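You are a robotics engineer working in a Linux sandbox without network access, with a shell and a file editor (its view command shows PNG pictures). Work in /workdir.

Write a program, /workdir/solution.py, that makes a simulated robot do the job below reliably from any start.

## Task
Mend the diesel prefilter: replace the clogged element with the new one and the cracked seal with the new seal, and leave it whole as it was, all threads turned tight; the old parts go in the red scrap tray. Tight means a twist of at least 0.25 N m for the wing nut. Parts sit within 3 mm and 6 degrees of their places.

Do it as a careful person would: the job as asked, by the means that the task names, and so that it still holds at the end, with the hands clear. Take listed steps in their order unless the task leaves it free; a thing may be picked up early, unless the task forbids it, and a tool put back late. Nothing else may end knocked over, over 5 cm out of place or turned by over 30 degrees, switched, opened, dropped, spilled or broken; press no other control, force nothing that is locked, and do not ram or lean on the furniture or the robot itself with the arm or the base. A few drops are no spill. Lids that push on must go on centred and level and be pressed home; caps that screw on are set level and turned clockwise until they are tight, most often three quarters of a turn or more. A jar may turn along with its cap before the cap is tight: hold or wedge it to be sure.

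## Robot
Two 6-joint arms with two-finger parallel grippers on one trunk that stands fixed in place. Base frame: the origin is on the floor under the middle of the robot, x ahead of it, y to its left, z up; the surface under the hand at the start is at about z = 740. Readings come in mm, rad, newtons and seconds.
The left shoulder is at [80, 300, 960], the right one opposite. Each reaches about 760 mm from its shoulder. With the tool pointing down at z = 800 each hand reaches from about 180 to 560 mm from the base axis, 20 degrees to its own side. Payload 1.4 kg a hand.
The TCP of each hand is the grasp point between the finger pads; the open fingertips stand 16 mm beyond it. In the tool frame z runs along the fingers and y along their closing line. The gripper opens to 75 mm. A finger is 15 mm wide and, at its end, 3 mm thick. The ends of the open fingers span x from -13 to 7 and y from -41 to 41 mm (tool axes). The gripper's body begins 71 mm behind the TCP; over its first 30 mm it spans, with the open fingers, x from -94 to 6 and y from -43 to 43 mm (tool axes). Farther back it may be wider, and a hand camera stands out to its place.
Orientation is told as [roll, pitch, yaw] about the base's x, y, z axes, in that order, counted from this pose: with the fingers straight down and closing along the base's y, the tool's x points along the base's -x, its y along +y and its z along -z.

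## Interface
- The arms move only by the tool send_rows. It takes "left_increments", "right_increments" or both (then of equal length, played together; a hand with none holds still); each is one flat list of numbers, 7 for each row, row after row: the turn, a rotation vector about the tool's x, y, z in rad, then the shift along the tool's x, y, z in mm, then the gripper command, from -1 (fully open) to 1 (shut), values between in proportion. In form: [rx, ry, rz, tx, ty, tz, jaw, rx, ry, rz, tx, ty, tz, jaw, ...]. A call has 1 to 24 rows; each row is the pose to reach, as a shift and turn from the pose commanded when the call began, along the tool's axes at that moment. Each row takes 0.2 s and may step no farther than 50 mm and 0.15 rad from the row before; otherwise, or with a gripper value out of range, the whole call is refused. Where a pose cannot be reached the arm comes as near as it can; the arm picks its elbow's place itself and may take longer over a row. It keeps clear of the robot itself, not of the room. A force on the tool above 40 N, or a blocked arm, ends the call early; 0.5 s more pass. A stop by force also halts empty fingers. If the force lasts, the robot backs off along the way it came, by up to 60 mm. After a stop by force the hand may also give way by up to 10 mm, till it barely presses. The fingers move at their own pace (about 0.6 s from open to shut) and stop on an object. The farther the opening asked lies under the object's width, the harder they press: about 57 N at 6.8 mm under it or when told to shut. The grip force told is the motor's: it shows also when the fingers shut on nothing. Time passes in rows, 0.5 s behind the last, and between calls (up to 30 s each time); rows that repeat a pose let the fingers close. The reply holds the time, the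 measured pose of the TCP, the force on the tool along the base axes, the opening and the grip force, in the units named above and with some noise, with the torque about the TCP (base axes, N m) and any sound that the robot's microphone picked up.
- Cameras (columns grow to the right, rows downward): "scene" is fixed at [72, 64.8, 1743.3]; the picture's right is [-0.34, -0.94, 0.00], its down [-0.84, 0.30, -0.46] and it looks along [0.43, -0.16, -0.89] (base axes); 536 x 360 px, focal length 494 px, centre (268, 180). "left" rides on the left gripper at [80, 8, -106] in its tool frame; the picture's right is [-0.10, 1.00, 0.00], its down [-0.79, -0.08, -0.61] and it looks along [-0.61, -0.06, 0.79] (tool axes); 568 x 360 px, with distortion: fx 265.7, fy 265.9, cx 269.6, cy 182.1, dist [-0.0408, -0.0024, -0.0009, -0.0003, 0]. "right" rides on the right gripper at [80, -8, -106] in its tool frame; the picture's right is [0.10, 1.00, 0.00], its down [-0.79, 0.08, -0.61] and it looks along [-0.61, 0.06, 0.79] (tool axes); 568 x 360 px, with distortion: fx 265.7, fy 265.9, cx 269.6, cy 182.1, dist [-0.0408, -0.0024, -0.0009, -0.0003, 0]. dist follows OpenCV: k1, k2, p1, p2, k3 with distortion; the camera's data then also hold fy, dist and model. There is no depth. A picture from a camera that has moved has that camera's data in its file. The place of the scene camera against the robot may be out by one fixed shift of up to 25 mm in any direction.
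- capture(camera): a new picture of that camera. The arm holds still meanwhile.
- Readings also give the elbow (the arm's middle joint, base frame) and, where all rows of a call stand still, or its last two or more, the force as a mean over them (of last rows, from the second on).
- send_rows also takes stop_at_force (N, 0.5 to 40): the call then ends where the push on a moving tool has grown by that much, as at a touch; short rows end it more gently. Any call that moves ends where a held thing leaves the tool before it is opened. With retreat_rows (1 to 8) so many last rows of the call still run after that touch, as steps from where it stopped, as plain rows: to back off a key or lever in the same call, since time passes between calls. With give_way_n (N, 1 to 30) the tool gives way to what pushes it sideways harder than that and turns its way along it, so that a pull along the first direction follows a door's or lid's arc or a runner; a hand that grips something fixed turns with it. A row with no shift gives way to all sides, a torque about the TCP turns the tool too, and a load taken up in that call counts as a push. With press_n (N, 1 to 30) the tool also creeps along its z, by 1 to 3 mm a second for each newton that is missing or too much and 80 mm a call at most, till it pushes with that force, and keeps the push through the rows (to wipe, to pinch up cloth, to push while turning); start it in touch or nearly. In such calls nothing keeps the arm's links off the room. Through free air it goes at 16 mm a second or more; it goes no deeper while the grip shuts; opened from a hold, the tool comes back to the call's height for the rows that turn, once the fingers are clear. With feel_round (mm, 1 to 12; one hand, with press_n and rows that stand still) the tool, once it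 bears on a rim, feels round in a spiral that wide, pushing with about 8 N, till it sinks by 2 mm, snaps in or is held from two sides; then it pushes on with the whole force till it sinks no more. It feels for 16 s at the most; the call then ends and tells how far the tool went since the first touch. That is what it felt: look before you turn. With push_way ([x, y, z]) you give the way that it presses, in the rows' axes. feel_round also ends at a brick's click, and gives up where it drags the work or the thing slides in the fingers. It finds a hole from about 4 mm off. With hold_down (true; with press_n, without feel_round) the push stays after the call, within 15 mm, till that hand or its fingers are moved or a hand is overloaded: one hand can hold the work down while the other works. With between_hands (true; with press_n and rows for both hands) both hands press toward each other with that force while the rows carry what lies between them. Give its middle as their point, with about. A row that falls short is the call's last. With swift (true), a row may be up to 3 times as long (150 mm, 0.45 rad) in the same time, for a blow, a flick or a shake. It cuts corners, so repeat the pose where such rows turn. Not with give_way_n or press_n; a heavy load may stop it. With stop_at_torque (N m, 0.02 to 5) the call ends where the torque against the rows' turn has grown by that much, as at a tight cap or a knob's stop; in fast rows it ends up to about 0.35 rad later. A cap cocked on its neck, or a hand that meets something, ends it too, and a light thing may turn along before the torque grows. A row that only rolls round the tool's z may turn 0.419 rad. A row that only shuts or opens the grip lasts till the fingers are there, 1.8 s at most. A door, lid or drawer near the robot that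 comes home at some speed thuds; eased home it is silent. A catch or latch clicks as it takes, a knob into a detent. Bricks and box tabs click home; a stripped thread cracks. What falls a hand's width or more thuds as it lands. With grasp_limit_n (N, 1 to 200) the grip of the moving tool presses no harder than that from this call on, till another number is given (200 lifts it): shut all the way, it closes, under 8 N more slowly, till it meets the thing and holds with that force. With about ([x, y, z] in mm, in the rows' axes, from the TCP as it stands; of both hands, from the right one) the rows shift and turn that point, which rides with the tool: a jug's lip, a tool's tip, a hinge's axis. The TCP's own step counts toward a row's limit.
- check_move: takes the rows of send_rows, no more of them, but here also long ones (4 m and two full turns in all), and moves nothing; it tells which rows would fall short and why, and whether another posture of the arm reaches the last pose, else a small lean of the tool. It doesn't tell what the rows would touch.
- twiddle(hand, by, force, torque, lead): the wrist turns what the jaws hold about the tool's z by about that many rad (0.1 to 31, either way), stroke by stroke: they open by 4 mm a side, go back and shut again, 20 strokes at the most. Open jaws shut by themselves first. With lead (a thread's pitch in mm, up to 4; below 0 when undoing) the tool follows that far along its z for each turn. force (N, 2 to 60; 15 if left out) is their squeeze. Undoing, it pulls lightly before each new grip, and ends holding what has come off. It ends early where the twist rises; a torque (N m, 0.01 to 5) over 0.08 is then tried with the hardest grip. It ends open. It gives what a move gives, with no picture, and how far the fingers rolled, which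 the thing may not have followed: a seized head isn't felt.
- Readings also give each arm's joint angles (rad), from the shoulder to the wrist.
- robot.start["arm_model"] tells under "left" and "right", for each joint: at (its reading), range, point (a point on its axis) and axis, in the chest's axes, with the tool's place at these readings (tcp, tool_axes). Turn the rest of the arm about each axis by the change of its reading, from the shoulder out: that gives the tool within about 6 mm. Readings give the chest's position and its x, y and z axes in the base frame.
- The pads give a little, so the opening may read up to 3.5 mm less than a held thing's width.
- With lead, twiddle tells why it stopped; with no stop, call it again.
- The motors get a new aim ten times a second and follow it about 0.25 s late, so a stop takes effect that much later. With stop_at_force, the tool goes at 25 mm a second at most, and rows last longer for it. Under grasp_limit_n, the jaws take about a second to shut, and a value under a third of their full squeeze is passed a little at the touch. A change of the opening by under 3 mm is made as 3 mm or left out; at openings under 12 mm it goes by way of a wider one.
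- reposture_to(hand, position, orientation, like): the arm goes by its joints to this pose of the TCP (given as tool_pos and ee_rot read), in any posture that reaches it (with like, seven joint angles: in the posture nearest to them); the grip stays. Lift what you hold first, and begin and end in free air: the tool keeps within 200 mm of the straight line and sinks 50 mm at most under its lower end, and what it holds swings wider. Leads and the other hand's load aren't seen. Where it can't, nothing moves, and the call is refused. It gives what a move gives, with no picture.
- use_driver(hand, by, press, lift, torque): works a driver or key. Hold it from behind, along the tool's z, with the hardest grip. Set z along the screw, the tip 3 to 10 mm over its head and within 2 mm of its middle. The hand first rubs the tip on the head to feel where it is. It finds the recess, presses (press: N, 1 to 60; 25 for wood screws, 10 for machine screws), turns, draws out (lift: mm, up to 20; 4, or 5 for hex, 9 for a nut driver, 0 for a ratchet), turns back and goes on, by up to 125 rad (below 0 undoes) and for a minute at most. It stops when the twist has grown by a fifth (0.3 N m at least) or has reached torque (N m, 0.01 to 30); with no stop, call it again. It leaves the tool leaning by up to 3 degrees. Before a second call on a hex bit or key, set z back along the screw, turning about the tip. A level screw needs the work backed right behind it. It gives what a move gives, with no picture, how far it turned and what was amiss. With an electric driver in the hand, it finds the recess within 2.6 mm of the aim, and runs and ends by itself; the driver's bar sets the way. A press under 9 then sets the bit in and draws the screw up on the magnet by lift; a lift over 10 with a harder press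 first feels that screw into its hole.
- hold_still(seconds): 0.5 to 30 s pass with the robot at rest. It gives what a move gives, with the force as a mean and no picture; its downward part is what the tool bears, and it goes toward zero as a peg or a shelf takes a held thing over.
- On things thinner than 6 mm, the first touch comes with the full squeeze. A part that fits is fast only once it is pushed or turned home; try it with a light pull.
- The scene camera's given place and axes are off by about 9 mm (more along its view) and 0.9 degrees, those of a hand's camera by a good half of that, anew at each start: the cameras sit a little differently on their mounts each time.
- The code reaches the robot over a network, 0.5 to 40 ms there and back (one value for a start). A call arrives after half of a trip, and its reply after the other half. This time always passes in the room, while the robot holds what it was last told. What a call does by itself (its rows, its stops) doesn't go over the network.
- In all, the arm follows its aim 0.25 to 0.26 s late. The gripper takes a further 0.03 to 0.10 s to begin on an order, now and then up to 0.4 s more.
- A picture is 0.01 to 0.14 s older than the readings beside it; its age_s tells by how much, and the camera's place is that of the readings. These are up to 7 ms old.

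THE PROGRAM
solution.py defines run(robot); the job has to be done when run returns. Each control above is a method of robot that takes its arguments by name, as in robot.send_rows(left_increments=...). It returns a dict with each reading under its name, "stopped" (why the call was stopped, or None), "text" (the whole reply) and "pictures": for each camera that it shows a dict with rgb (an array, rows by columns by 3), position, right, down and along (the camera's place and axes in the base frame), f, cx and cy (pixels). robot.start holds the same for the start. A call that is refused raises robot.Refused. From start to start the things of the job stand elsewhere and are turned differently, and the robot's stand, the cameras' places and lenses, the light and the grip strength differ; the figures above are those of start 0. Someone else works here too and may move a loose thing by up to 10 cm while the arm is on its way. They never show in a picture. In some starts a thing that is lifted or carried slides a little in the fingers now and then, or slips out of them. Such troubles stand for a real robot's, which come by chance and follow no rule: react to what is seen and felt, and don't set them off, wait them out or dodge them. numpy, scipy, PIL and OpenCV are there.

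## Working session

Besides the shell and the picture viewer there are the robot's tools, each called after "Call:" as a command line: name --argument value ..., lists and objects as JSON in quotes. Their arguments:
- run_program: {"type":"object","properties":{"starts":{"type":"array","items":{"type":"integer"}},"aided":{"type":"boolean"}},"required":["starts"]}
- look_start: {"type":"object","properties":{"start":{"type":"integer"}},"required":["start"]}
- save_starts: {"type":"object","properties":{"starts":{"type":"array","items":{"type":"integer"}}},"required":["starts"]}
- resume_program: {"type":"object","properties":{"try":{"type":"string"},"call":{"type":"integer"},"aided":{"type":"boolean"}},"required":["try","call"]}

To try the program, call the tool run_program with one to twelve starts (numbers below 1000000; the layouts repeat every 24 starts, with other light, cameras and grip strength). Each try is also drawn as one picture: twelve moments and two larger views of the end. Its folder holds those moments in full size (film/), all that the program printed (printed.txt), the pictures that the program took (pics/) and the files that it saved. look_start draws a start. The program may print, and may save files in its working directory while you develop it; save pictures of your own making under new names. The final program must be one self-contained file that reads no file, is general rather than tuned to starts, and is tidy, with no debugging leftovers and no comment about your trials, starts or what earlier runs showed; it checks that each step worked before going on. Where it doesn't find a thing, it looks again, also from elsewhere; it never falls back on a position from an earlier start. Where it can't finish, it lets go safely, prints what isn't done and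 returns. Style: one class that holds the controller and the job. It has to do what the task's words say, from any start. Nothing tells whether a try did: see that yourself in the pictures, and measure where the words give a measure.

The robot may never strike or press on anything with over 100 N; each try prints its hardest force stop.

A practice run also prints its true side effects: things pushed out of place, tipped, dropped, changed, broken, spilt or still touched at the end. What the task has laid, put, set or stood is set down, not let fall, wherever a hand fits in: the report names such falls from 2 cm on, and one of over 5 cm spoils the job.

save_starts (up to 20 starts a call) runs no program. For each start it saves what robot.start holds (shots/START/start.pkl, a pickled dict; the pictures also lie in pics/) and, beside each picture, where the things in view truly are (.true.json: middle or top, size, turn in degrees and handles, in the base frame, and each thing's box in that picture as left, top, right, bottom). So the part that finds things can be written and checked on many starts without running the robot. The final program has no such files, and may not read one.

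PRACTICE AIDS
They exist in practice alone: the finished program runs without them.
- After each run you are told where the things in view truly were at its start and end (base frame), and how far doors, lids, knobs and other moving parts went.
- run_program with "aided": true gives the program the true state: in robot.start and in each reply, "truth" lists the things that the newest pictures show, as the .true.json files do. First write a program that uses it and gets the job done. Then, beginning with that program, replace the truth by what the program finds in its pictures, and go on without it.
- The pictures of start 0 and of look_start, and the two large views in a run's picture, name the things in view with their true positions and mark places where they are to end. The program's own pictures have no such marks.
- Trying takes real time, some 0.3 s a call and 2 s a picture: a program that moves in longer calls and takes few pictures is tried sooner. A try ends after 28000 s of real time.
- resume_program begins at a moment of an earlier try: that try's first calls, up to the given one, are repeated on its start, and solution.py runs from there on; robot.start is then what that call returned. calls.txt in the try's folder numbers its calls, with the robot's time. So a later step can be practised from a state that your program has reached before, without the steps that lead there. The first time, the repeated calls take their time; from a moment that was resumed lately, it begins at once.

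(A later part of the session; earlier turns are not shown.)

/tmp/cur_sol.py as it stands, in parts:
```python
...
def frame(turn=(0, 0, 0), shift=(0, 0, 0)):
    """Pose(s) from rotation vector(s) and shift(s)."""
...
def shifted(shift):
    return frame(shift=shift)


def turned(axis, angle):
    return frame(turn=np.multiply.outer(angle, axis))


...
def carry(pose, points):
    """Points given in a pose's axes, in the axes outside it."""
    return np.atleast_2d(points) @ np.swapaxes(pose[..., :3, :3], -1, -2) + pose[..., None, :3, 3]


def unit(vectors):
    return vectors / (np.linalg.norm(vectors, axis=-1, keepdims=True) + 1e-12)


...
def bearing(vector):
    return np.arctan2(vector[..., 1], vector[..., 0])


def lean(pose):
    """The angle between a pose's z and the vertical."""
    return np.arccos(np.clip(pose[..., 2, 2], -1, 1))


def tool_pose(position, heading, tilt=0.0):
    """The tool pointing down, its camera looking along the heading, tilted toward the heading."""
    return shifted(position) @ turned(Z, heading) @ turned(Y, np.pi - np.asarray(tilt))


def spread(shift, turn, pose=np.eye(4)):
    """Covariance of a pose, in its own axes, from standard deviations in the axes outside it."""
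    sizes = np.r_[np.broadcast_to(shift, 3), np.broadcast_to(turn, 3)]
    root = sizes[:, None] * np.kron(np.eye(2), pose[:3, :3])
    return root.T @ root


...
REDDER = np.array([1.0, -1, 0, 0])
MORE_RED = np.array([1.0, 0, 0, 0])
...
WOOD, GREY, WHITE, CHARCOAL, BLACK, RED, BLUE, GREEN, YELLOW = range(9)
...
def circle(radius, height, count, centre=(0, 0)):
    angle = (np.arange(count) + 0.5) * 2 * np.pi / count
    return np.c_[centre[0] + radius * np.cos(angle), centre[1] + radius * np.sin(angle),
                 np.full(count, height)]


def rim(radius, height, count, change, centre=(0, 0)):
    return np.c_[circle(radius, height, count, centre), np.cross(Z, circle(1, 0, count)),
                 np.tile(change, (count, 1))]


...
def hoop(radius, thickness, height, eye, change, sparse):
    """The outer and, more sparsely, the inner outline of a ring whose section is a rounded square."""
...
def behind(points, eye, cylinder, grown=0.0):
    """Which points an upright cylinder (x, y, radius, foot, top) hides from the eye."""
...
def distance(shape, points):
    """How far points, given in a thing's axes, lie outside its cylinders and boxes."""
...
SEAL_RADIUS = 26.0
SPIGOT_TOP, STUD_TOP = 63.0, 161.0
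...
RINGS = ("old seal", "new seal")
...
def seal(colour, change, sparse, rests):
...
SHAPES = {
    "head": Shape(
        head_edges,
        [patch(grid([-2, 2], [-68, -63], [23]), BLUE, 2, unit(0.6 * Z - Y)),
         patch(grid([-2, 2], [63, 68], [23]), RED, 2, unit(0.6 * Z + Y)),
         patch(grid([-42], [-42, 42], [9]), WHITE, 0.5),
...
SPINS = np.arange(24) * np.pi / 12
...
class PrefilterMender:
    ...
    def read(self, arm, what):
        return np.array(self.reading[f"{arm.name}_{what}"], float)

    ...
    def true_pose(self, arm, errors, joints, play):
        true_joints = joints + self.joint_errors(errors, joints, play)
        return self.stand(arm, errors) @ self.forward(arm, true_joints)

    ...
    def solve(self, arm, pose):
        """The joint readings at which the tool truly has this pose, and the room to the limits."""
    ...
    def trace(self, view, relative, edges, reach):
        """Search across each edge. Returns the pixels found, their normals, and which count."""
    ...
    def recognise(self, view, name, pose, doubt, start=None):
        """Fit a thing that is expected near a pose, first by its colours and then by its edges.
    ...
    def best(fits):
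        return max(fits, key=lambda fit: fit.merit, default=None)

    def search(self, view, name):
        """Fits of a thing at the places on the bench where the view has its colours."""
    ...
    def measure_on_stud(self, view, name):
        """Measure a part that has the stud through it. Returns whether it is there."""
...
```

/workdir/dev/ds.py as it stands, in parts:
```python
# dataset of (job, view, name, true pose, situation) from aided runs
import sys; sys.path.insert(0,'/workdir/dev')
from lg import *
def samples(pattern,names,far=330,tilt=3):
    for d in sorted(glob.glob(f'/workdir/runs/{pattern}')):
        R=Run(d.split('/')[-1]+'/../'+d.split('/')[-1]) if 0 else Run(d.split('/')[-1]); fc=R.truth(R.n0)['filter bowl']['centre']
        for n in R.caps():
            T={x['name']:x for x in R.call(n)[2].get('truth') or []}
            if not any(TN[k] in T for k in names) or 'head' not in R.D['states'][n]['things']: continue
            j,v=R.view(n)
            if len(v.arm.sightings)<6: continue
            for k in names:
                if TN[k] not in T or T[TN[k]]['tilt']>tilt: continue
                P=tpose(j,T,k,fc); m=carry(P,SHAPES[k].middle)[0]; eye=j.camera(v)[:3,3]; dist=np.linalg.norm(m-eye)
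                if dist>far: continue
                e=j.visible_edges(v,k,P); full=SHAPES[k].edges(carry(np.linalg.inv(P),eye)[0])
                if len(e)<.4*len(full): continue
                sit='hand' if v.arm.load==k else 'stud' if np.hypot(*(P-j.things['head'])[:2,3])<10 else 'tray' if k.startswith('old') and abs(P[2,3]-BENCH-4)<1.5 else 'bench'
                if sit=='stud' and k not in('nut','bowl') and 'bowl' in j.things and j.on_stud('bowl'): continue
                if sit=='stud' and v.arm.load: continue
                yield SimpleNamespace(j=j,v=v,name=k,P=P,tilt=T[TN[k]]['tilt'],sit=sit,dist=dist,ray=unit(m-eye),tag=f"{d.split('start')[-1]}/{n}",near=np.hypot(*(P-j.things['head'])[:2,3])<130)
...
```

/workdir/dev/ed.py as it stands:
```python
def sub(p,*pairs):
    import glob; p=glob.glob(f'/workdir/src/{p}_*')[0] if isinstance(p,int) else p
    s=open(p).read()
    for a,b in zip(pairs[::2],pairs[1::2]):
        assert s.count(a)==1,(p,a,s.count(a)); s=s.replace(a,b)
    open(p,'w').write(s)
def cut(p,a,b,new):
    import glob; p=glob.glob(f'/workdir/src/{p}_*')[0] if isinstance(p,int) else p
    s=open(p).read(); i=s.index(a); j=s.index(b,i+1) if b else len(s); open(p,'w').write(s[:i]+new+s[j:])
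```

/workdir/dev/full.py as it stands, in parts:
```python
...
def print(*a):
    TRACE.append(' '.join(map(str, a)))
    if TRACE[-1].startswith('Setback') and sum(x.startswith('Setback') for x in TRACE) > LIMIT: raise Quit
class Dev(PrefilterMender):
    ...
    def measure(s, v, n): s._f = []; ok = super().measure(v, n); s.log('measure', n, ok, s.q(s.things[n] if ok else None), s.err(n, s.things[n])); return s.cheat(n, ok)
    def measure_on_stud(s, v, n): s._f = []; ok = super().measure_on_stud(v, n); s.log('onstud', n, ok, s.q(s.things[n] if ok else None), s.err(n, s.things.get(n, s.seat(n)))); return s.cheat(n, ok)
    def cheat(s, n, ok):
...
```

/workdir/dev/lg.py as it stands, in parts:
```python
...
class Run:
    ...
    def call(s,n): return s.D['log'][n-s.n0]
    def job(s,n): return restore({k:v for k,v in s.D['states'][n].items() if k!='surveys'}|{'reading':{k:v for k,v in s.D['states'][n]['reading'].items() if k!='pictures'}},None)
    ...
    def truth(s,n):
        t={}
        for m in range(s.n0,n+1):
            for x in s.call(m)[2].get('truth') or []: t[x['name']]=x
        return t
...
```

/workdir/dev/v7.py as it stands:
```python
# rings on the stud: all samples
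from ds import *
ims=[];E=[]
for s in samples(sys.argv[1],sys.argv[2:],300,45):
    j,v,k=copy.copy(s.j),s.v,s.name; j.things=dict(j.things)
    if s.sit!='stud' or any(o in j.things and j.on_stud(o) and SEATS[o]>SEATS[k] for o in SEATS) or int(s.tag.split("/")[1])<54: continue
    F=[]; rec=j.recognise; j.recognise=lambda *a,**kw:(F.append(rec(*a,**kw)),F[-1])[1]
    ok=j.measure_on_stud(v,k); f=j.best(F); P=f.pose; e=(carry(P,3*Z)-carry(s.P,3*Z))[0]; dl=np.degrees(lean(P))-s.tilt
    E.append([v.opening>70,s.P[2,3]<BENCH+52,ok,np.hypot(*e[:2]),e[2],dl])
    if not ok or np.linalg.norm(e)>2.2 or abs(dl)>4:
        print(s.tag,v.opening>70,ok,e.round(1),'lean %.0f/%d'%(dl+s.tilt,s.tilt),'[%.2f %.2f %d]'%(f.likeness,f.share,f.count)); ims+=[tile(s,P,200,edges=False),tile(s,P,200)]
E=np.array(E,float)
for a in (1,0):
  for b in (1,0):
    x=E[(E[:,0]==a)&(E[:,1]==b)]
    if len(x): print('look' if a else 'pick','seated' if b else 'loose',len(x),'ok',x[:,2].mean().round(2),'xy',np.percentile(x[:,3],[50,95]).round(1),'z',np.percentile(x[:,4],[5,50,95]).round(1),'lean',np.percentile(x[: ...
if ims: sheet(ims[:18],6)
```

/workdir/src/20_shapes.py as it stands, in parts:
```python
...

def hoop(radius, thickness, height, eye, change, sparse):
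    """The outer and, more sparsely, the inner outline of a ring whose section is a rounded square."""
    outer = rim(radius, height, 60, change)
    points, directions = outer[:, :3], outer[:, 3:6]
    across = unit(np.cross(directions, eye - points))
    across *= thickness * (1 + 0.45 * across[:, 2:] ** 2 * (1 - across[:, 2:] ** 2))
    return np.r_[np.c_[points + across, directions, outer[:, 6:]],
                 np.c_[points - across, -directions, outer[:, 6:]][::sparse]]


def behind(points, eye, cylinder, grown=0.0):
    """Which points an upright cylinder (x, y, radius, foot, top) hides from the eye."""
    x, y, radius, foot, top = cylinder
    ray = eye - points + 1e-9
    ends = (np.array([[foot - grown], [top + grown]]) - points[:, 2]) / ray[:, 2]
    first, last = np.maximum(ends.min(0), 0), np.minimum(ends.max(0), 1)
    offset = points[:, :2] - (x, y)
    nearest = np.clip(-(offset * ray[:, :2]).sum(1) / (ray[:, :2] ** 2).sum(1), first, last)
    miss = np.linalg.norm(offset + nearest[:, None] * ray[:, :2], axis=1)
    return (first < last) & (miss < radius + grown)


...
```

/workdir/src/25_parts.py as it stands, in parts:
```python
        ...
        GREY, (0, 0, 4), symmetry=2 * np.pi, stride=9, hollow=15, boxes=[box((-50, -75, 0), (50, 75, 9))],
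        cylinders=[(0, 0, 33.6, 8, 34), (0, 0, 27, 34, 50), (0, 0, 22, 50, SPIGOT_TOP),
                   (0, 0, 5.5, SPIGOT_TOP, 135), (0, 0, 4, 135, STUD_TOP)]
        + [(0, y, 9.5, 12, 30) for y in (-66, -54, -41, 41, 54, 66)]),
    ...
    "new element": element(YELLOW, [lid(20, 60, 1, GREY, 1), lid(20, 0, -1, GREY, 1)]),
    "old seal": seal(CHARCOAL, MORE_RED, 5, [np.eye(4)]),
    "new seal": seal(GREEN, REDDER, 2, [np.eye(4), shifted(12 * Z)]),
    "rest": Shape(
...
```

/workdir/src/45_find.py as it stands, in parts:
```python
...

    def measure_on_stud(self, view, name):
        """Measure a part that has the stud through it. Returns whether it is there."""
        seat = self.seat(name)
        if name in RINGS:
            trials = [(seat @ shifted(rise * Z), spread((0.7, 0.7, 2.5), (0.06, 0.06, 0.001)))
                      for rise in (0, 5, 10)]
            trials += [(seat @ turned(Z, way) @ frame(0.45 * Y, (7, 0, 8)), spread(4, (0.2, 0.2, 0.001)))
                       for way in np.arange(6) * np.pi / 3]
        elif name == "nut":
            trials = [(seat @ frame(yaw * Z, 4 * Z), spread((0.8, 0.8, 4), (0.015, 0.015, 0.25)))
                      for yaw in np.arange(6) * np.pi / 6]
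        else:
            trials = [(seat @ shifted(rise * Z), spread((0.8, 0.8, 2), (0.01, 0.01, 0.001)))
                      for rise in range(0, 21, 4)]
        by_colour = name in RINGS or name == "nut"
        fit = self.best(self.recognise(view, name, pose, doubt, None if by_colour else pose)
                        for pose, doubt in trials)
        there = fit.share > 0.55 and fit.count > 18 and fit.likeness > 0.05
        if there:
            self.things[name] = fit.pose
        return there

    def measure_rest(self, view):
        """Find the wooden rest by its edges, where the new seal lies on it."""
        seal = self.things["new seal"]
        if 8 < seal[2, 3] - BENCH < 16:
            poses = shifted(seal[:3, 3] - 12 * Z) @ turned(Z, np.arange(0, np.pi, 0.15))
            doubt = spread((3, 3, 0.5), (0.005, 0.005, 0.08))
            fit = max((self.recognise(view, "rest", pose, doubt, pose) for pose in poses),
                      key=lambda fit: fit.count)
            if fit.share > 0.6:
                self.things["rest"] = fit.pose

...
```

View /tmp/m.png

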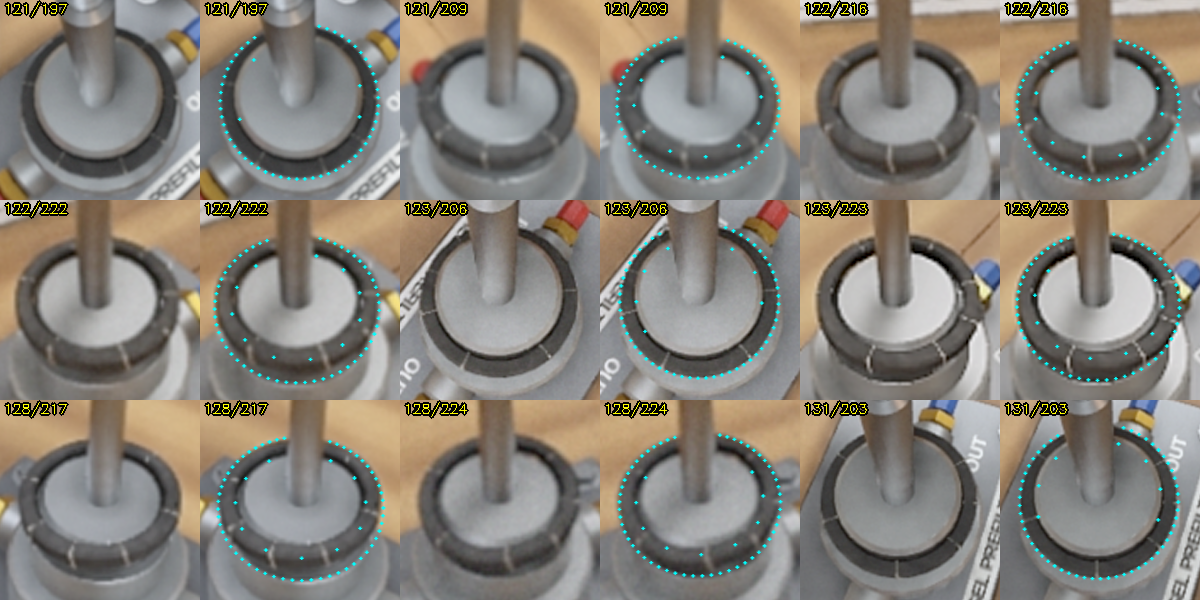

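```bash
cd /workdir && cat > /tmp/e.py <<'E'
import sys; sys.path.insert(0,'/workdir/dev')
from ed import *
cut(20,'def hoop(','def behind(','''def hoop(radius, thickness, height, eye, change, sparse):
    """The outline of a ring whose section is a rounded square, sparse where its shadow lies."""
    edges = rim(radius, height, 48, change)
    points, directions = edges[:, :3], edges[:, 3:6]
    across = unit(np.cross(directions, eye - points))
    across *= thickness * (1 + 0.45 * across[:, 2:] ** 2 * (1 - across[:, 2:] ** 2))
    edges = np.r_[np.c_[points + across, directions, edges[:, 6:]],
                  np.c_[points - across, -directions, edges[:, 6:]]]
    return edges[(edges[:, 2] > height - thickness / 3) | (np.arange(len(edges)) % sparse == 0)]


''')
cut(45,'    def measure_on_stud','    def measure_rest','''    def measure_on_stud(self, view, name):
        """Measure a part that has the stud through it. Returns whether it is there."""
        seat, fits = self.seat(name), []
        if name in RINGS:
            trials = [(seat @ shifted(rise * Z), spread((0.7, 0.7, 2), (0.06, 0.06, 0.001)))
                      for rise in (0, 5, 10)]
            trials += [(seat @ turned(Z, way) @ frame(tilt * Y, (aside, 0, 8)), spread(2, (0.12, 0.12, 0.001)))
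                       for way in SPINS[::3] for tilt, aside in ((0.3, 2.5), (0.55, 9))]
        elif name == "nut":
            trials = [(seat @ frame(yaw * Z, 4 * Z), spread((0.8, 0.8, 4), (0.015, 0.015, 0.25)))
                      for yaw in SPINS[:12:2]]
        else:
            trials = [(seat @ shifted(rise * Z), spread((0.8, 0.8, 2), (0.01, 0.01, 0.001)))
                      for rise in range(0, 21, 4)]
        for pose, doubt in trials:
            fit = self.recognise(view, name, pose, doubt, None if name in (*RINGS, "nut") else pose)
            if name in RINGS:
                core = carry(np.linalg.inv(self.things["head"]) @ fit.pose, circle(SEAL_RADIUS, 3, 24))
                fit.merit -= 0.15 * lean(fit.pose) + 0.06 * max(0, 2.5 - distance(SHAPES["head"], core).min())
            fits.append(fit)
        fit = self.best(fits)
        there = fit.share > 0.55 and fit.count > 18 and fit.likeness > 0.05
        if there:
            self.things[name] = fit.pose
        return there

''')
E
python3 /tmp/e.py; (python3 dev/v7.py '04[16]*' 'new seal' > /tmp/o1 &  python3 dev/v7.py '04[16]*' 'old seal' > /tmp/o2; wait); cat /tmp/o1 /tmp/o2
```

```text
121/332 True True [ 0.3 -0.5  2.1] lean 1/0 [0.59 0.93 52]
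122/283 False True [-1.  -0.2  0.1] lean 19/8 [0.72 0.94 67]
122/310 True True [-1.2  0.9  2.5] lean 6/7 [0.82 0.95 63]
122/317 False True [-0.5 -0.4  3.8] lean 10/7 [0.72 0.85 52]
122/346 False True [-0.1  0.2  3. ] lean 2/0 [0.34 0.87 34]
123/296 False True [0.1 0.5 3.8] lean 9/7 [0.75 0.83 52]
123/307 True True [-0.6 -0.8  2.6] lean 1/0 [0.60 0.93 53]
131/293 False True [-0.3 -0.1  2.2] lean 12/10 [0.80 0.86 55]
131/304 True True [-1.7 -1.3  3.5] lean 10/10 [0.92 0.90 63]
131/311 False True [-0.2 -0.7  3.4] lean 11/10 [0.73 0.86 56]
133/382 False True [-0.3  0.7  2.7] lean 8/9 [0.75 0.85 50]
143/510 False True [-0.1 -0.   3.2] lean 12/9 [0.75 0.86 54]
144/317 False True [-1.2  0.4  1.8] lean 1/0 [0.40 1.00 33]
148/363 True True [-0.2 -0.4  2.3] lean 2/0 [0.61 0.96 51]
150/321 True True [-0.2 -0.2  2.4] lean 2/0 [0.60 0.93 52]
150/335 True True [-0.4  0.1  2.6] lean 1/0 [0.68 0.94 59]
151/349 True True [-0.1 -0.3  2.4] lean 1/0 [0.57 0.93 50]
155/281 True True [-0.9 -0.3  2.2] lean 6/6 [0.91 0.98 62]
look seated 34 ok 1.0 xy [0.3 0.7] z [1.1 1.4 2.5] lean [0. 1. 1.]
look loose 28 ok 1.0 xy [0.8 1.5] z [-0.1  1.   2.4] lean [-1. -0.  0.]
pick seated 11 ok 1.0 xy [0.3 1. ] z [-0.5  0.9  2.4] lean [0. 0. 1.]
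pick loose 18 ok 1.0 xy [0.6 0.9] z [-1.   0.6  3.8] lean [-1.  1.  4.]
123/206 True True [ 0.1 -0.1  6. ] lean 7/0 [0.77 0.82 59]
128/206 True True [ 0.1 -0.1  3.6] lean 4/0 [0.75 0.74 52]
131/203 True True [0.1 0.  3.6] lean 5/0 [0.66 0.80 57]
131/221 True True [ 1.5  1.1 -1.5] lean 7/6 [0.87 0.75 45]
133/199 True True [0.4 0.4 5.8] lean 8/0 [0.59 0.82 58]
133/240 False True [ 2.3 -0.8 -0.6] lean 7/9 [0.74 0.68 44]
134/219 False True [ 0.8 -1.  -1.3] lean 12/5 [0.54 0.81 35]
143/200 True True [ 0.2 -0.1  3.7] lean 4/0 [0.85 0.81 57]
143/223 False True [ 1.  -1.9 -0.9] lean 5/3 [0.79 0.66 42]
144/204 True True [0.3 0.2 3.5] lean 6/0 [0.40 0.89 25]
145/199 True True [ 0.1 -0.1  4.1] lean 11/0 [0.36 0.94 30]
146/203 True True [-1.3  0.1  5.7] lean 10/0 [0.41 0.88 30]
147/202 True True [-0.2  0.9  5.2] lean 13/0 [0.34 0.87 26]
147/219 True True [ 1.7  1.3 -0.9] lean 1/0 [0.86 0.78 47]
148/207 True True [ 0.3 -0.5  4.1] lean 14/0 [0.33 0.92 34]
148/233 False True [-0.1  0.9  2.5] lean 5/4 [0.77 0.72 47]
148/249 False True [0.7 0.6 2.4] lean 6/8 [0.77 0.70 44]
149/198 True True [0.  0.  4.2] lean 10/0 [0.43 0.80 28]
150/197 True True [0.4 0.2 3.7] lean 7/0 [0.43 0.90 27]
151/205 True True [0.8 0.4 3.1] lean 7/0 [0.43 0.91 29]
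152/195 True True [0.3 0.  3.3] lean 5/0 [0.47 0.81 25]
153/204 True True [0.1 0.3 3.9] lean 10/0 [0.31 0.76 29]
153/236 True True [ 1.4 -1.9 -0.5] lean 5/4 [0.79 0.75 40]
154/194 True True [-0.   0.1  4.4] lean 7/0 [0.44 0.87 39]
154/221 False True [-1.6  0.2 -2.5] lean 10/1 [0.64 0.64 35]
155/200 True False [ 0.5 -0.6  3.9] lean 11/0 [0.37 0.73 16]
155/232 False True [-0.6  1.   2.2] lean 3/2 [0.82 0.73 48]
look seated 20 ok 0.95 xy [0.4 1. ] z [1.3 3.8 5.8] lean [ 3.  7. 13.]
look loose 45 ok 1.0 xy [0.9 1.9] z [-0.8  0.5  1.6] lean [-1.  0.  1.]
pick loose 25 ok 1.0 xy [1.2 2. ] z [-1.3  0.3  2.3] lean [-2.  1.  6.]
```

```bash
cd /workdir && cat > /tmp/e.py <<'E'
import sys; sys.path.insert(0,'/workdir/dev')
from ed import *
sub(25,'''(0, 0, 27, 34, 50), (0, 0, 22, 50, SPIGOT_TOP),
                   (0, 0, 5.5,''','''(0, 0, 27, 34, 50), (0, 0, 25.5, 50, 57.5),
                   (0, 0, 22, 50, SPIGOT_TOP), (0, 0, 5.5,''','seal(CHARCOAL, MORE_RED, 5,','seal(CHARCOAL, MORE_RED, 3,','seal(GREEN, REDDER, 2,','seal(GREEN, REDDER, 1,')
sub(45,'0.06 * max(0, 2.5 - distance','0.08 * max(0, -distance')
E
python3 /tmp/e.py; (python3 dev/v7.py '04[16]*' 'new seal' > /tmp/o1 &  python3 dev/v7.py '04[16]*' 'old seal' > /tmp/o2; wait); cat /tmp/o1 /tmp/o2
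```

```text
122/283 False True [-1.1  0.2 -0.2] lean 17/8 [0.74 0.91 64]
122/310 True True [-1.9  1.3  3.4] lean 6/7 [0.81 0.97 59]
122/313 True True [-2.1  0.5  3.3] lean 7/7 [0.78 0.97 60]
123/280 True True [ 2.7  1.5 -1.8] lean 1/2 [0.89 0.91 70]
131/293 False True [-0.3 -0.   2.2] lean 12/10 [0.80 0.89 55]
131/304 True True [-1.4 -1.1  3.3] lean 10/10 [0.90 0.86 69]
131/307 True True [-1.5 -0.2  3.1] lean 10/10 [0.88 0.93 64]
131/311 False True [-0.2 -0.6  3.3] lean 11/10 [0.73 0.98 55]
133/361 True True [ 1.8 -1.7 -1.8] lean 1/1 [0.89 0.97 71]
133/382 False True [-0.3  0.8  2.7] lean 9/9 [0.75 0.88 49]
143/493 True True [1.8 1.3 0.1] lean 4/1 [0.88 0.92 79]
143/510 False True [0.  0.  3.1] lean 10/9 [0.75 0.88 52]
147/282 True True [ 1.8  1.2 -1. ] lean 4/5 [0.92 0.94 72]
150/307 True True [ 2.1  2.4 -1.8] lean 1/0 [0.89 0.97 72]
look loose 28 ok 1.0 xy [1.4 2.9] z [-1.8  0.1  3.3] lean [-1. -0.  1.]
pick loose 16 ok 1.0 xy [0.6 0.9] z [-0.8  0.6  3.2] lean [-1. -0.  4.]
121/219 False True [ 1.5 -1.4 -2.2] lean 4/2 [0.75 0.69 46]
128/224 True True [ 2.9 -0.3 -1.2] lean 6/4 [0.78 0.70 40]
131/215 True True [ 2.1  1.  -1.2] lean 7/6 [0.81 0.73 43]
133/240 False True [ 2.2 -0.8 -0.6] lean 7/9 [0.73 0.67 45]
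134/210 True True [ 0.8 -2.3 -1.1] lean 5/5 [0.73 0.84 51]
134/216 True True [ 2.2 -1.8 -1.5] lean 3/5 [0.75 0.71 44]
134/219 False True [-0.7 -0.2 -1.6] lean 17/5 [0.52 0.85 34]
143/223 False True [ 0.9 -2.  -0.9] lean 5/3 [0.79 0.60 39]
145/224 True True [ 1.7  1.2 -0.9] lean 7/5 [0.85 0.63 41]
146/228 False True [ 2.5 -0.8 -1. ] lean 3/2 [0.77 0.73 48]
147/219 True True [ 2.5  2.  -1.8] lean 1/0 [0.85 0.75 48]
147/226 True True [ 2.2 -2.6 -2.4] lean 1/0 [0.77 0.72 44]
148/230 True True [ 2.4  0.  -1.2] lean 5/4 [0.72 0.85 52]
148/233 False True [-0.1  0.9  2.5] lean 5/4 [0.77 0.70 47]
149/224 True True [ 2.1  1.  -1.8] lean 5/2 [0.84 0.60 40]
149/227 False True [ 2.5  1.  -2.4] lean 3/2 [0.77 0.63 41]
152/224 False True [ 0.  -1.7 -1.6] lean 12/11 [0.78 0.82 59]
153/236 True True [ 2.6 -2.1 -1. ] lean 2/4 [0.76 0.70 42]
154/217 True True [ 1.1 -0.5 -2.3] lean 20/1 [0.83 0.68 51]
154/221 False True [-2.3  0.5 -2. ] lean 6/1 [0.68 0.61 34]
155/232 False True [-0.6  1.   2.2] lean 3/2 [0.82 0.73 49]
look seated 8 ok 1.0 xy [0.3 0.3] z [0.5 0.9 1.1] lean [1. 1. 2.]
look loose 45 ok 1.0 xy [1.1 3.1] z [-1.8  0.1  1.4] lean [-2.  0.  2.]
pick loose 25 ok 1.0 xy [1.4 2.6] z [-2.1 -0.3  2. ] lean [-2.  1.  4.]
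```

```bash
cd /workdir && sed -i 's/if len(e)<.4\*len(full)/if len(e)<(.15 if k in RINGS else .4)*len(full)/' dev/ds.py && cat > /tmp/e.py <<'E'
import sys; sys.path.insert(0,'/workdir/dev')
from ed import *
cut(45,'    def measure_on_stud','    def measure_rest','''    def ring_on_spigot(self, view, name, way, tilt, rise):
        """Fit a ring that leans this way on the spigot: the more it leans, the farther aside it lies."""
        pose = shifted(self.seat(name)[:3, 3]) @ turned(Z, way) @ frame(tilt * Y, (30 * tilt ** 2 - 3 * tilt, 0, rise))
        fit = self.recognise(view, name, pose, spread((0.7 + 3 * tilt, 0.7 + 3 * tilt, 2.5),
                                                      (0.06 + tilt / 8, 0.06 + tilt / 8, 0.001)))
        core = carry(np.linalg.inv(self.things["head"]) @ fit.pose, circle(SEAL_RADIUS, 3, 24))
        fit.merit -= 0.2 * lean(fit.pose) + 0.08 * max(0, -distance(SHAPES["head"], core).min())
        return fit

    def measure_on_stud(self, view, name):
        """Measure a part that has the stud through it. Returns whether it is there."""
        seat = self.seat(name)
        if name in RINGS:
            fit = self.best(self.ring_on_spigot(view, name, *trial) for trial in [
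                *product([0], [0], [0, 5, 10]), *product(SPINS[::3], [0.25, 0.5], [8])])
            fit = self.ring_on_spigot(view, name, bearing(fit.pose[:3, 2]), lean(fit.pose),
                                      np.clip((fit.pose - seat)[2, 3], 0, 11))
        elif name == "nut":
            doubt = spread((0.8, 0.8, 4), (0.015, 0.015, 0.25))
            fit = self.best(self.recognise(view, name, seat @ frame(yaw * Z, 4 * Z), doubt)
                            for yaw in SPINS[:12:2])
        else:
            doubt = spread((0.8, 0.8, 2), (0.01, 0.01, 0.001))
            fit = self.best(self.recognise(view, name, pose, doubt, pose)
                            for pose in seat @ shifted(np.outer(range(0, 21, 4), Z)))
        there = fit.share > 0.55 and fit.count > 12 and fit.likeness > 0.05
        if there:
            self.things[name] = fit.pose
        return there

''')
sub('/workdir/dev/v7.py','f=j.best(F);','f=F[-1];')
E
python3 /tmp/e.py; (python3 dev/v7.py '04[16]*' 'new seal' > /tmp/o1 &  python3 dev/v7.py '04[16]*' 'old seal' > /tmp/o2; wait); cat /tmp/o1 /tmp/o2
```

```text
121/318 False True [0.4 0.1 2.6] lean 2/0 [0.79 1.00 33]
122/283 False True [-1.  -0.3  1.2] lean 18/8 [0.72 0.92 65]
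122/346 False True [-0.1  0.1  3. ] lean 2/0 [0.31 0.97 39]
123/284 False True [ 0.3 -0.1  2.9] lean 2/2 [0.67 0.97 67]
123/307 True True [-0.2 -0.7  2.1] lean 1/0 [0.59 1.00 34]
131/304 True True [-0.7 -0.4  2.2] lean 9/10 [0.90 0.84 62]
131/311 False True [-0.3 -0.4  2.5] lean 10/10 [0.72 0.95 56]
143/275 True True [-0.9 -1.   2.5] lean 16/16 [0.86 1.00 68]
143/278 False True [-0.3 -0.6  2.4] lean 17/16 [0.88 0.97 71]
150/280 True True [ 1.2 -1.8 -1.4] lean 36/37 [0.40 0.89 47]
151/321 True True [ 0.  -0.   2.2] lean 3/0 [0.59 0.90 35]
151/336 True True [ 0.1 -0.1  2.4] lean 1/0 [0.75 1.00 43]
look seated 34 ok 1.0 xy [0.1 0.7] z [1.2 1.6 2.2] lean [0. 2. 3.]
look loose 28 ok 1.0 xy [0.6 1.3] z [0.1 1.1 2.2] lean [-1. -0.  1.]
pick seated 12 ok 1.0 xy [0.3 0.9] z [-0.2  1.6  2.8] lean [0. 2. 3.]
pick loose 19 ok 1.0 xy [0.5 1. ] z [-0.7  1.2  2.5] lean [-3. -0.  2.]
128/227 False True [ 1.4 -1.3  1.5] lean 2/4 [0.74 0.61 38]
134/219 False True [-0.5 -0.2 -1.5] lean 15/5 [0.52 0.83 34]
146/203 True True [ 0.5 -0.3  2.6] lean 6/0 [0.45 0.65 17]
148/233 False True [-0.1  0.7  2.2] lean 6/4 [0.77 0.70 47]
152/195 True True [ 0.9 -0.4  2.1] lean 10/0 [0.39 0.68 15]
152/213 True True [-1.6 -1.2  2.9] lean 12/11 [0.80 0.88 49]
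154/221 False True [-0.7 -0.   1. ] lean 6/1 [0.69 0.57 33]
155/232 False True [-0.6  1.1  2.4] lean 4/2 [0.83 0.72 48]
look seated 20 ok 1.0 xy [0.1 0.6] z [0.6 1.1 2.1] lean [0. 1. 6.]
look loose 45 ok 1.0 xy [0.7 1.4] z [-0.1  0.9  1.8] lean [-1.  0.  2.]
pick loose 25 ok 1.0 xy [0.8 1.3] z [-0.9  1.2  2.1] lean [-3.  1.  5.]
```

```bash
cd /workdir && grep -E '^(26[0-9]|27[0-9]) ' runs/046_start151/trace.txt | cut -c1-150; cat > /tmp/a.py <<'E'
import sys; sys.path.insert(0,'/workdir/dev')
from lg import *
for d in sorted(glob.glob('/workdir/runs/046*')):
    R=Run(d.split('/')[-1]); j=R.job(R.D['n']); T=R.truth(R.n0)
    print(d[-3:],'rest' in j.things and np.degrees(bearing((np.linalg.inv(j.things['head'])@j.things['rest'])[:3,0])).round()-90,R.truth(150)['seal rest']['yaw']%180,'leaflet' in j.things,[len(a.sightings) for a in j.arms],end=' | ')
E
python3 /tmp/a.py; cat dev/dry.py dev/dryall
```

```text
261 t410 measure tray False [0.12 0.21 10] at [  1.7 269.6  17. ] lean 1 err [25.7  4.6  2. ] tilt 0
261 t410 spot tray True at [-29.9 274.9  11.1] lean 1 err [-5.9  9.9 -3.9] tilt 0
264 t414 measure tray True [0.73 0.98 49] at [-30.  272.3   9.5] lean 1 err [-6.   7.3 -5.5] tilt 0
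267 t419 measure old seal True [0.92 0.85 61] at [-36.9 298.8  -3.2] lean 0 err [ -1.9   9.8 -10.2] tilt 0
267 t419 == STEP fit_new_seal
270 t425 measure new seal True [0.99 0.87 78] at [-194.1  -90.8   11.8] lean 2 err [-7.1 -8.8 -3.2] tilt 0
270 t425 PICK new seal right grip 3 cost 6.3
275 t437 measure new seal True [0.77 0.86 59] at [-188.2  -82.    17.5] lean 1 err [-1.2 -0.   2.5] tilt 0
278 t442 measure new seal True [1.00 1.00 90] at [-188.   -81.7   16. ] lean 1 err [-1.   0.3  1. ] tilt 0
278 t442 PICK new seal right grip 3 cost 6.0
144 -96.0 84.0 True [38, 3] | 145 55.0 55.0 True [41, 10] | 146 -98.0 81.0 True [8, 35] | 147 67.0 68.0 True [31, 11] | 148 -63.0 117.0 True [30, 15] | 149 -56.0 124.0 True [38, 3] | 150 59.0 59.0 True [35, 13] | 151 -76.0 105.0 True [42, 4] | 152 False 87.0 True [13, 11] | 153 -71.0 111.0 True [18, 11] | 154 -100.0 80.0 True [47, 9] | 155 -72.0 108.0 True [39, 11] | # planning-only dry run: perfect kinematics, vision stubbed
import sys; sys.path.insert(0,'/workdir/dev')
from lg import *
import json
def layout(n):
    T={}
    for f in glob.glob(f'/workdir/shots/{n}/pics/*.true.json'):
        for t in json.load(open(f))['things']: T[t['name']]=t
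    W={k:frame(Z*np.radians(T[v]['yaw']+90),[*T[v]['centre'][:2],T[v]['foot_top_z'][0]]) for k,v in TN.items() if v in T}
    W['head']=shifted([*W['bowl'][:2,3],BENCH]); W.setdefault('tray',shifted(270*Y)@W['head'])
    for k in SEATS:
        if 'new' not in k: W[k]=W['head']@shifted(SEATS[k]*Z)
    return W
class Fake:
    Refused=EOFError
    def __init__(s,n): s.start=pickle.load(open(f'/workdir/shots/{n}/start.pkl','rb')); s.r={k:v for k,v in s.start.items() if k!='pictures'}; s.t=0; s.n=0
    def send_rows(s,**k):
        h='left' if 'left_increments' in k else 'right'; rows=np.reshape(k[h+'_increments'],(-1,7)); arm=s.job.arms[HANDS.index(h)]
        P=frame(np.r_[np.zeros((1,3)),rows[:,:3]],np.r_[np.zeros((1,3)),rows[:,3:6]]); d=np.linalg.norm(gap(P[:-1],P[1:]).reshape(-1,2,3),axis=2).max(0)/(3 if k.get('swift') else 1)
        assert d[0]<=50 and d[1]<=.15,d
        T=arm.aim@P[-1]; s.t+=.2*len(rows)+.5; s.n+=1
        s.r={**s.r,h+'_tool_pos':T[:3,3],h+'_ee_rot':Rotation.from_matrix((T@turned(Y,-np.pi))[:3,:3]).as_euler('xyz'),'stopped':None,'text':''}
        w=(1-rows[-1,6])*OPEN/2; s.r[h+'_opening']=44.8 if round(w) in (38,41) else w if w>1 else s.job.gw
        if 'stop_at_torque' in k: s.r['stopped']='torque'
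        return s.r
class Dry(PrefilterMender):
    def survey(s):
        s.things=dict(s.W); s.last_seen=s.middle('head'); s.surveys=[0]; s.gw=58; s.notes=[]
        for a in s.arms: a.sightings=[0]*5; a.errors=a.errors+s.random.normal(size=30)*ERROR_SIZES*np.r_[np.full(24,.8),np.full(6,.4)]
        for a in s.arms: s.go_home(a)
    def likeness(s,v,p,poses): return np.ones(len(poses))
    def look_round(s,arm): s.jaws(arm,arm.width,1); s.robot.t+=2
    def measure(s,*a): return True
    measure_on_stud=measure_rest=check_load=measure
    def review(s,*a,**k): return True
    def settle(s,arm,goal,*a,**k): s.send(arm,s.paced(arm,s.solve(arm,goal)[0],20)); s.robot.t+=1.4
    def unscrew(s): s.things['nut']=shifted(7*Z)@s.things['nut']; super().unscrew()
    def tighten(s,arm,*a): super().tighten(arm,*a); return True
    def clasp_seal(s,n,*a): s.gw=56; r=super().clasp_seal(n,*a); s.things[n]=s.seat(n)@shifted(10*Z*(n=='old seal')); return r
    def pick(s,name,plan):
        s.gw=plan.grip.width; s.notes.append(f"{name.replace(' ','')[:4]}:{plan.arm.name[0]}{[g is plan.grip for g in GRIPS[name]].index(True)}/{plan.cost:.0f}"); super().pick(name,plan)
    def send(s,arm,path,*a,**k):
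        q=np.atleast_2d(path); room=min((q-arm.limits[0]).min(),(arm.limits[1]-q).min(),q[:,2].min()-.3)
        if room<.02: s.notes.append(f'ROOM{room:.2f}@'+'/'.join(f.name for f in traceback.extract_stack()[-4:-1]))
        return super().send(arm,path,*a,**k)
def one(n,seed=0,move=False):
    W=layout(n); rng=np.random.default_rng(seed*100+n)
    if not {'new seal','new element'}<=set(W): print(n,'incomplete',set(TN)-set(W)); return
    if move:
        k=rng.choice(['new seal','new element'])
        while 1:
            a=rng.uniform(0,7); P=W[k].copy(); P[:2,3]+=rng.uniform(40,100)*np.array([np.cos(a),np.sin(a)]); P[2,3]=BENCH
            if P[0,3]>200 and min(distance(SHAPES[o],carry(np.linalg.inv(Q),P[:3,3]))[0] for o,Q in W.items() if o!=k)>45: break
        W[k]=P; print(k,P[:2,3].round(),end=' ')
    R=Fake(n); j=R.job=Dry(R); j.W=W; j.random=rng; t=time.time(); j.mend(); print(n,f'{R.t:.0f}s {R.n} calls cpu {time.time()-t:.0f}',*dict.fromkeys(j.notes))
if __name__=='__main__':
    for n in eval(sys.argv[1]): one(n,int(sys.argv[2]),len(sys.argv)>3)
#!/bin/bash
cd /workdir; export OMP_NUM_THREADS=1 OPENBLAS_NUM_THREADS=1
(python3 dev/dry.py 'range(12)' "$@" > /tmp/o1 2>&1 & sleep 2; python3 dev/dry.py 'range(12,24)' "$@" > /tmp/o2 2>&1; wait); cat /tmp/o1 /tmp/o2 | grep -v mended | uniq | sed 's/ calls cpu [0-9]*//' | cut -c1-230
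```

```bash
cd /workdir && cat > dev/c1.py <<'E'
# predicted doubt of each arm after the survey, and errors of far measurements
from lg import *
import re
for d in sorted(glob.glob(f'/workdir/runs/{sys.argv[1]}*')):
    R=Run(d.split('/')[-1]); L=open(d+'/trace.txt').read().split('\n'); n=int([l for l in L if 'STEP unscrew' in l][0].split()[0]); j=R.job(n); out=[]
    for a in j.arms:
        p=j.things['head'][:3,3]+(-60,200*a.side,20); q=j.solve(a,tool_pose(p,bearing(p-a.shoulder)))[0]
        J=np.transpose([(j.true_pose(a,a.errors+e,q,a.play)-j.true_pose(a,a.errors,q,a.play))[:3,3] for e in 1e-5*np.eye(30)])/1e-5
        E=[np.array(re.search(r'err \[(.*?)\]',l)[1].split(),float) for l in L if ' measure ' in l and 'True' in l and 'err' in l and R.call(int(l.split()[0]))[1]['camera']==a.name]
        out.append(f"{a.name[0]} {len(a.sightings)} sd {np.sqrt(np.diag(J@a.doubt@J.T)).round(1)} max {abs(np.array(E)).max(0) if E else ''}")
    print(d[-3:],R.truth(R.n0)['filter bowl']['centre'][:2],*out)
E
python3 dev/c1.py 046
```

```text
144 [500.0, -150.0] r 8 sd [2.  1.3 1.1] max [6.7 3.5 2. ] l 3 sd [3.1 2.3 2.2] max 
145 [400.0, -50.0] r 8 sd [3.  1.2 1. ] max [1.3 2.2 2.7] l 8 sd [2.2 1.3 0.8] max [3.7 2.1 3.6]
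146 [450.0, 50.0] r 8 sd [1.9 1.2 0.8] max  l 8 sd [2.6 1.2 1. ] max [4.1 2.6 5.5]
147 [400.0, -100.0] r 8 sd [2.8 1.3 1. ] max [2.4 1.4 2. ] l 8 sd [1.6 1.8 0.8] max [2.4 2.8 4.6]
148 [400.0, -100.0] r 8 sd [2.9 1.3 1. ] max [1.6 1.6 1.5] l 8 sd [1.8 1.5 0.9] max [2.7 1.8 2.2]
149 [450.0, -150.0] r 8 sd [2.4 1.4 1.1] max [2.2 2.3 4.7] l 3 sd [3.5 3.1 2.5] max 
150 [400.0, -150.0] r 8 sd [2.6 1.5 1.2] max [2.9 5.1 3.4] l 8 sd [1.6 1.5 0.8] max [0.5 1.7 0.1]
151 [450.0, -150.0] r 8 sd [2.4 1.4 1.1] max [3.2 2.1 2.5] l 4 sd [3.8 2.9 2.1] max [ 7.1  9.8 10.2]
152 [450.0, -50.0] r 8 sd [2.3 1.3 1. ] max [5.2 3.1 0.9] l 8 sd [2.1 1.2 0.9] max [3.2 3.8 6. ]
153 [450.0, -50.0] r 8 sd [2.4 1.2 1. ] max [1.2 3.  2.3] l 8 sd [2.  1.2 0.8] max [2.6 4.3 5.8]
154 [350.0, -150.0] r 7 sd [2.8 2.  1.2] max [2.7 2.8 2.3] l 8 sd [1.8 2.  0.8] max [3.9 1.2 4.2]
155 [500.0, -150.0] r 8 sd [2.  1.3 1.1] max [2.6 2.7 0.5] l 8 sd [1.7 1.4 1. ] max [2.7 1.7 4.6]
```

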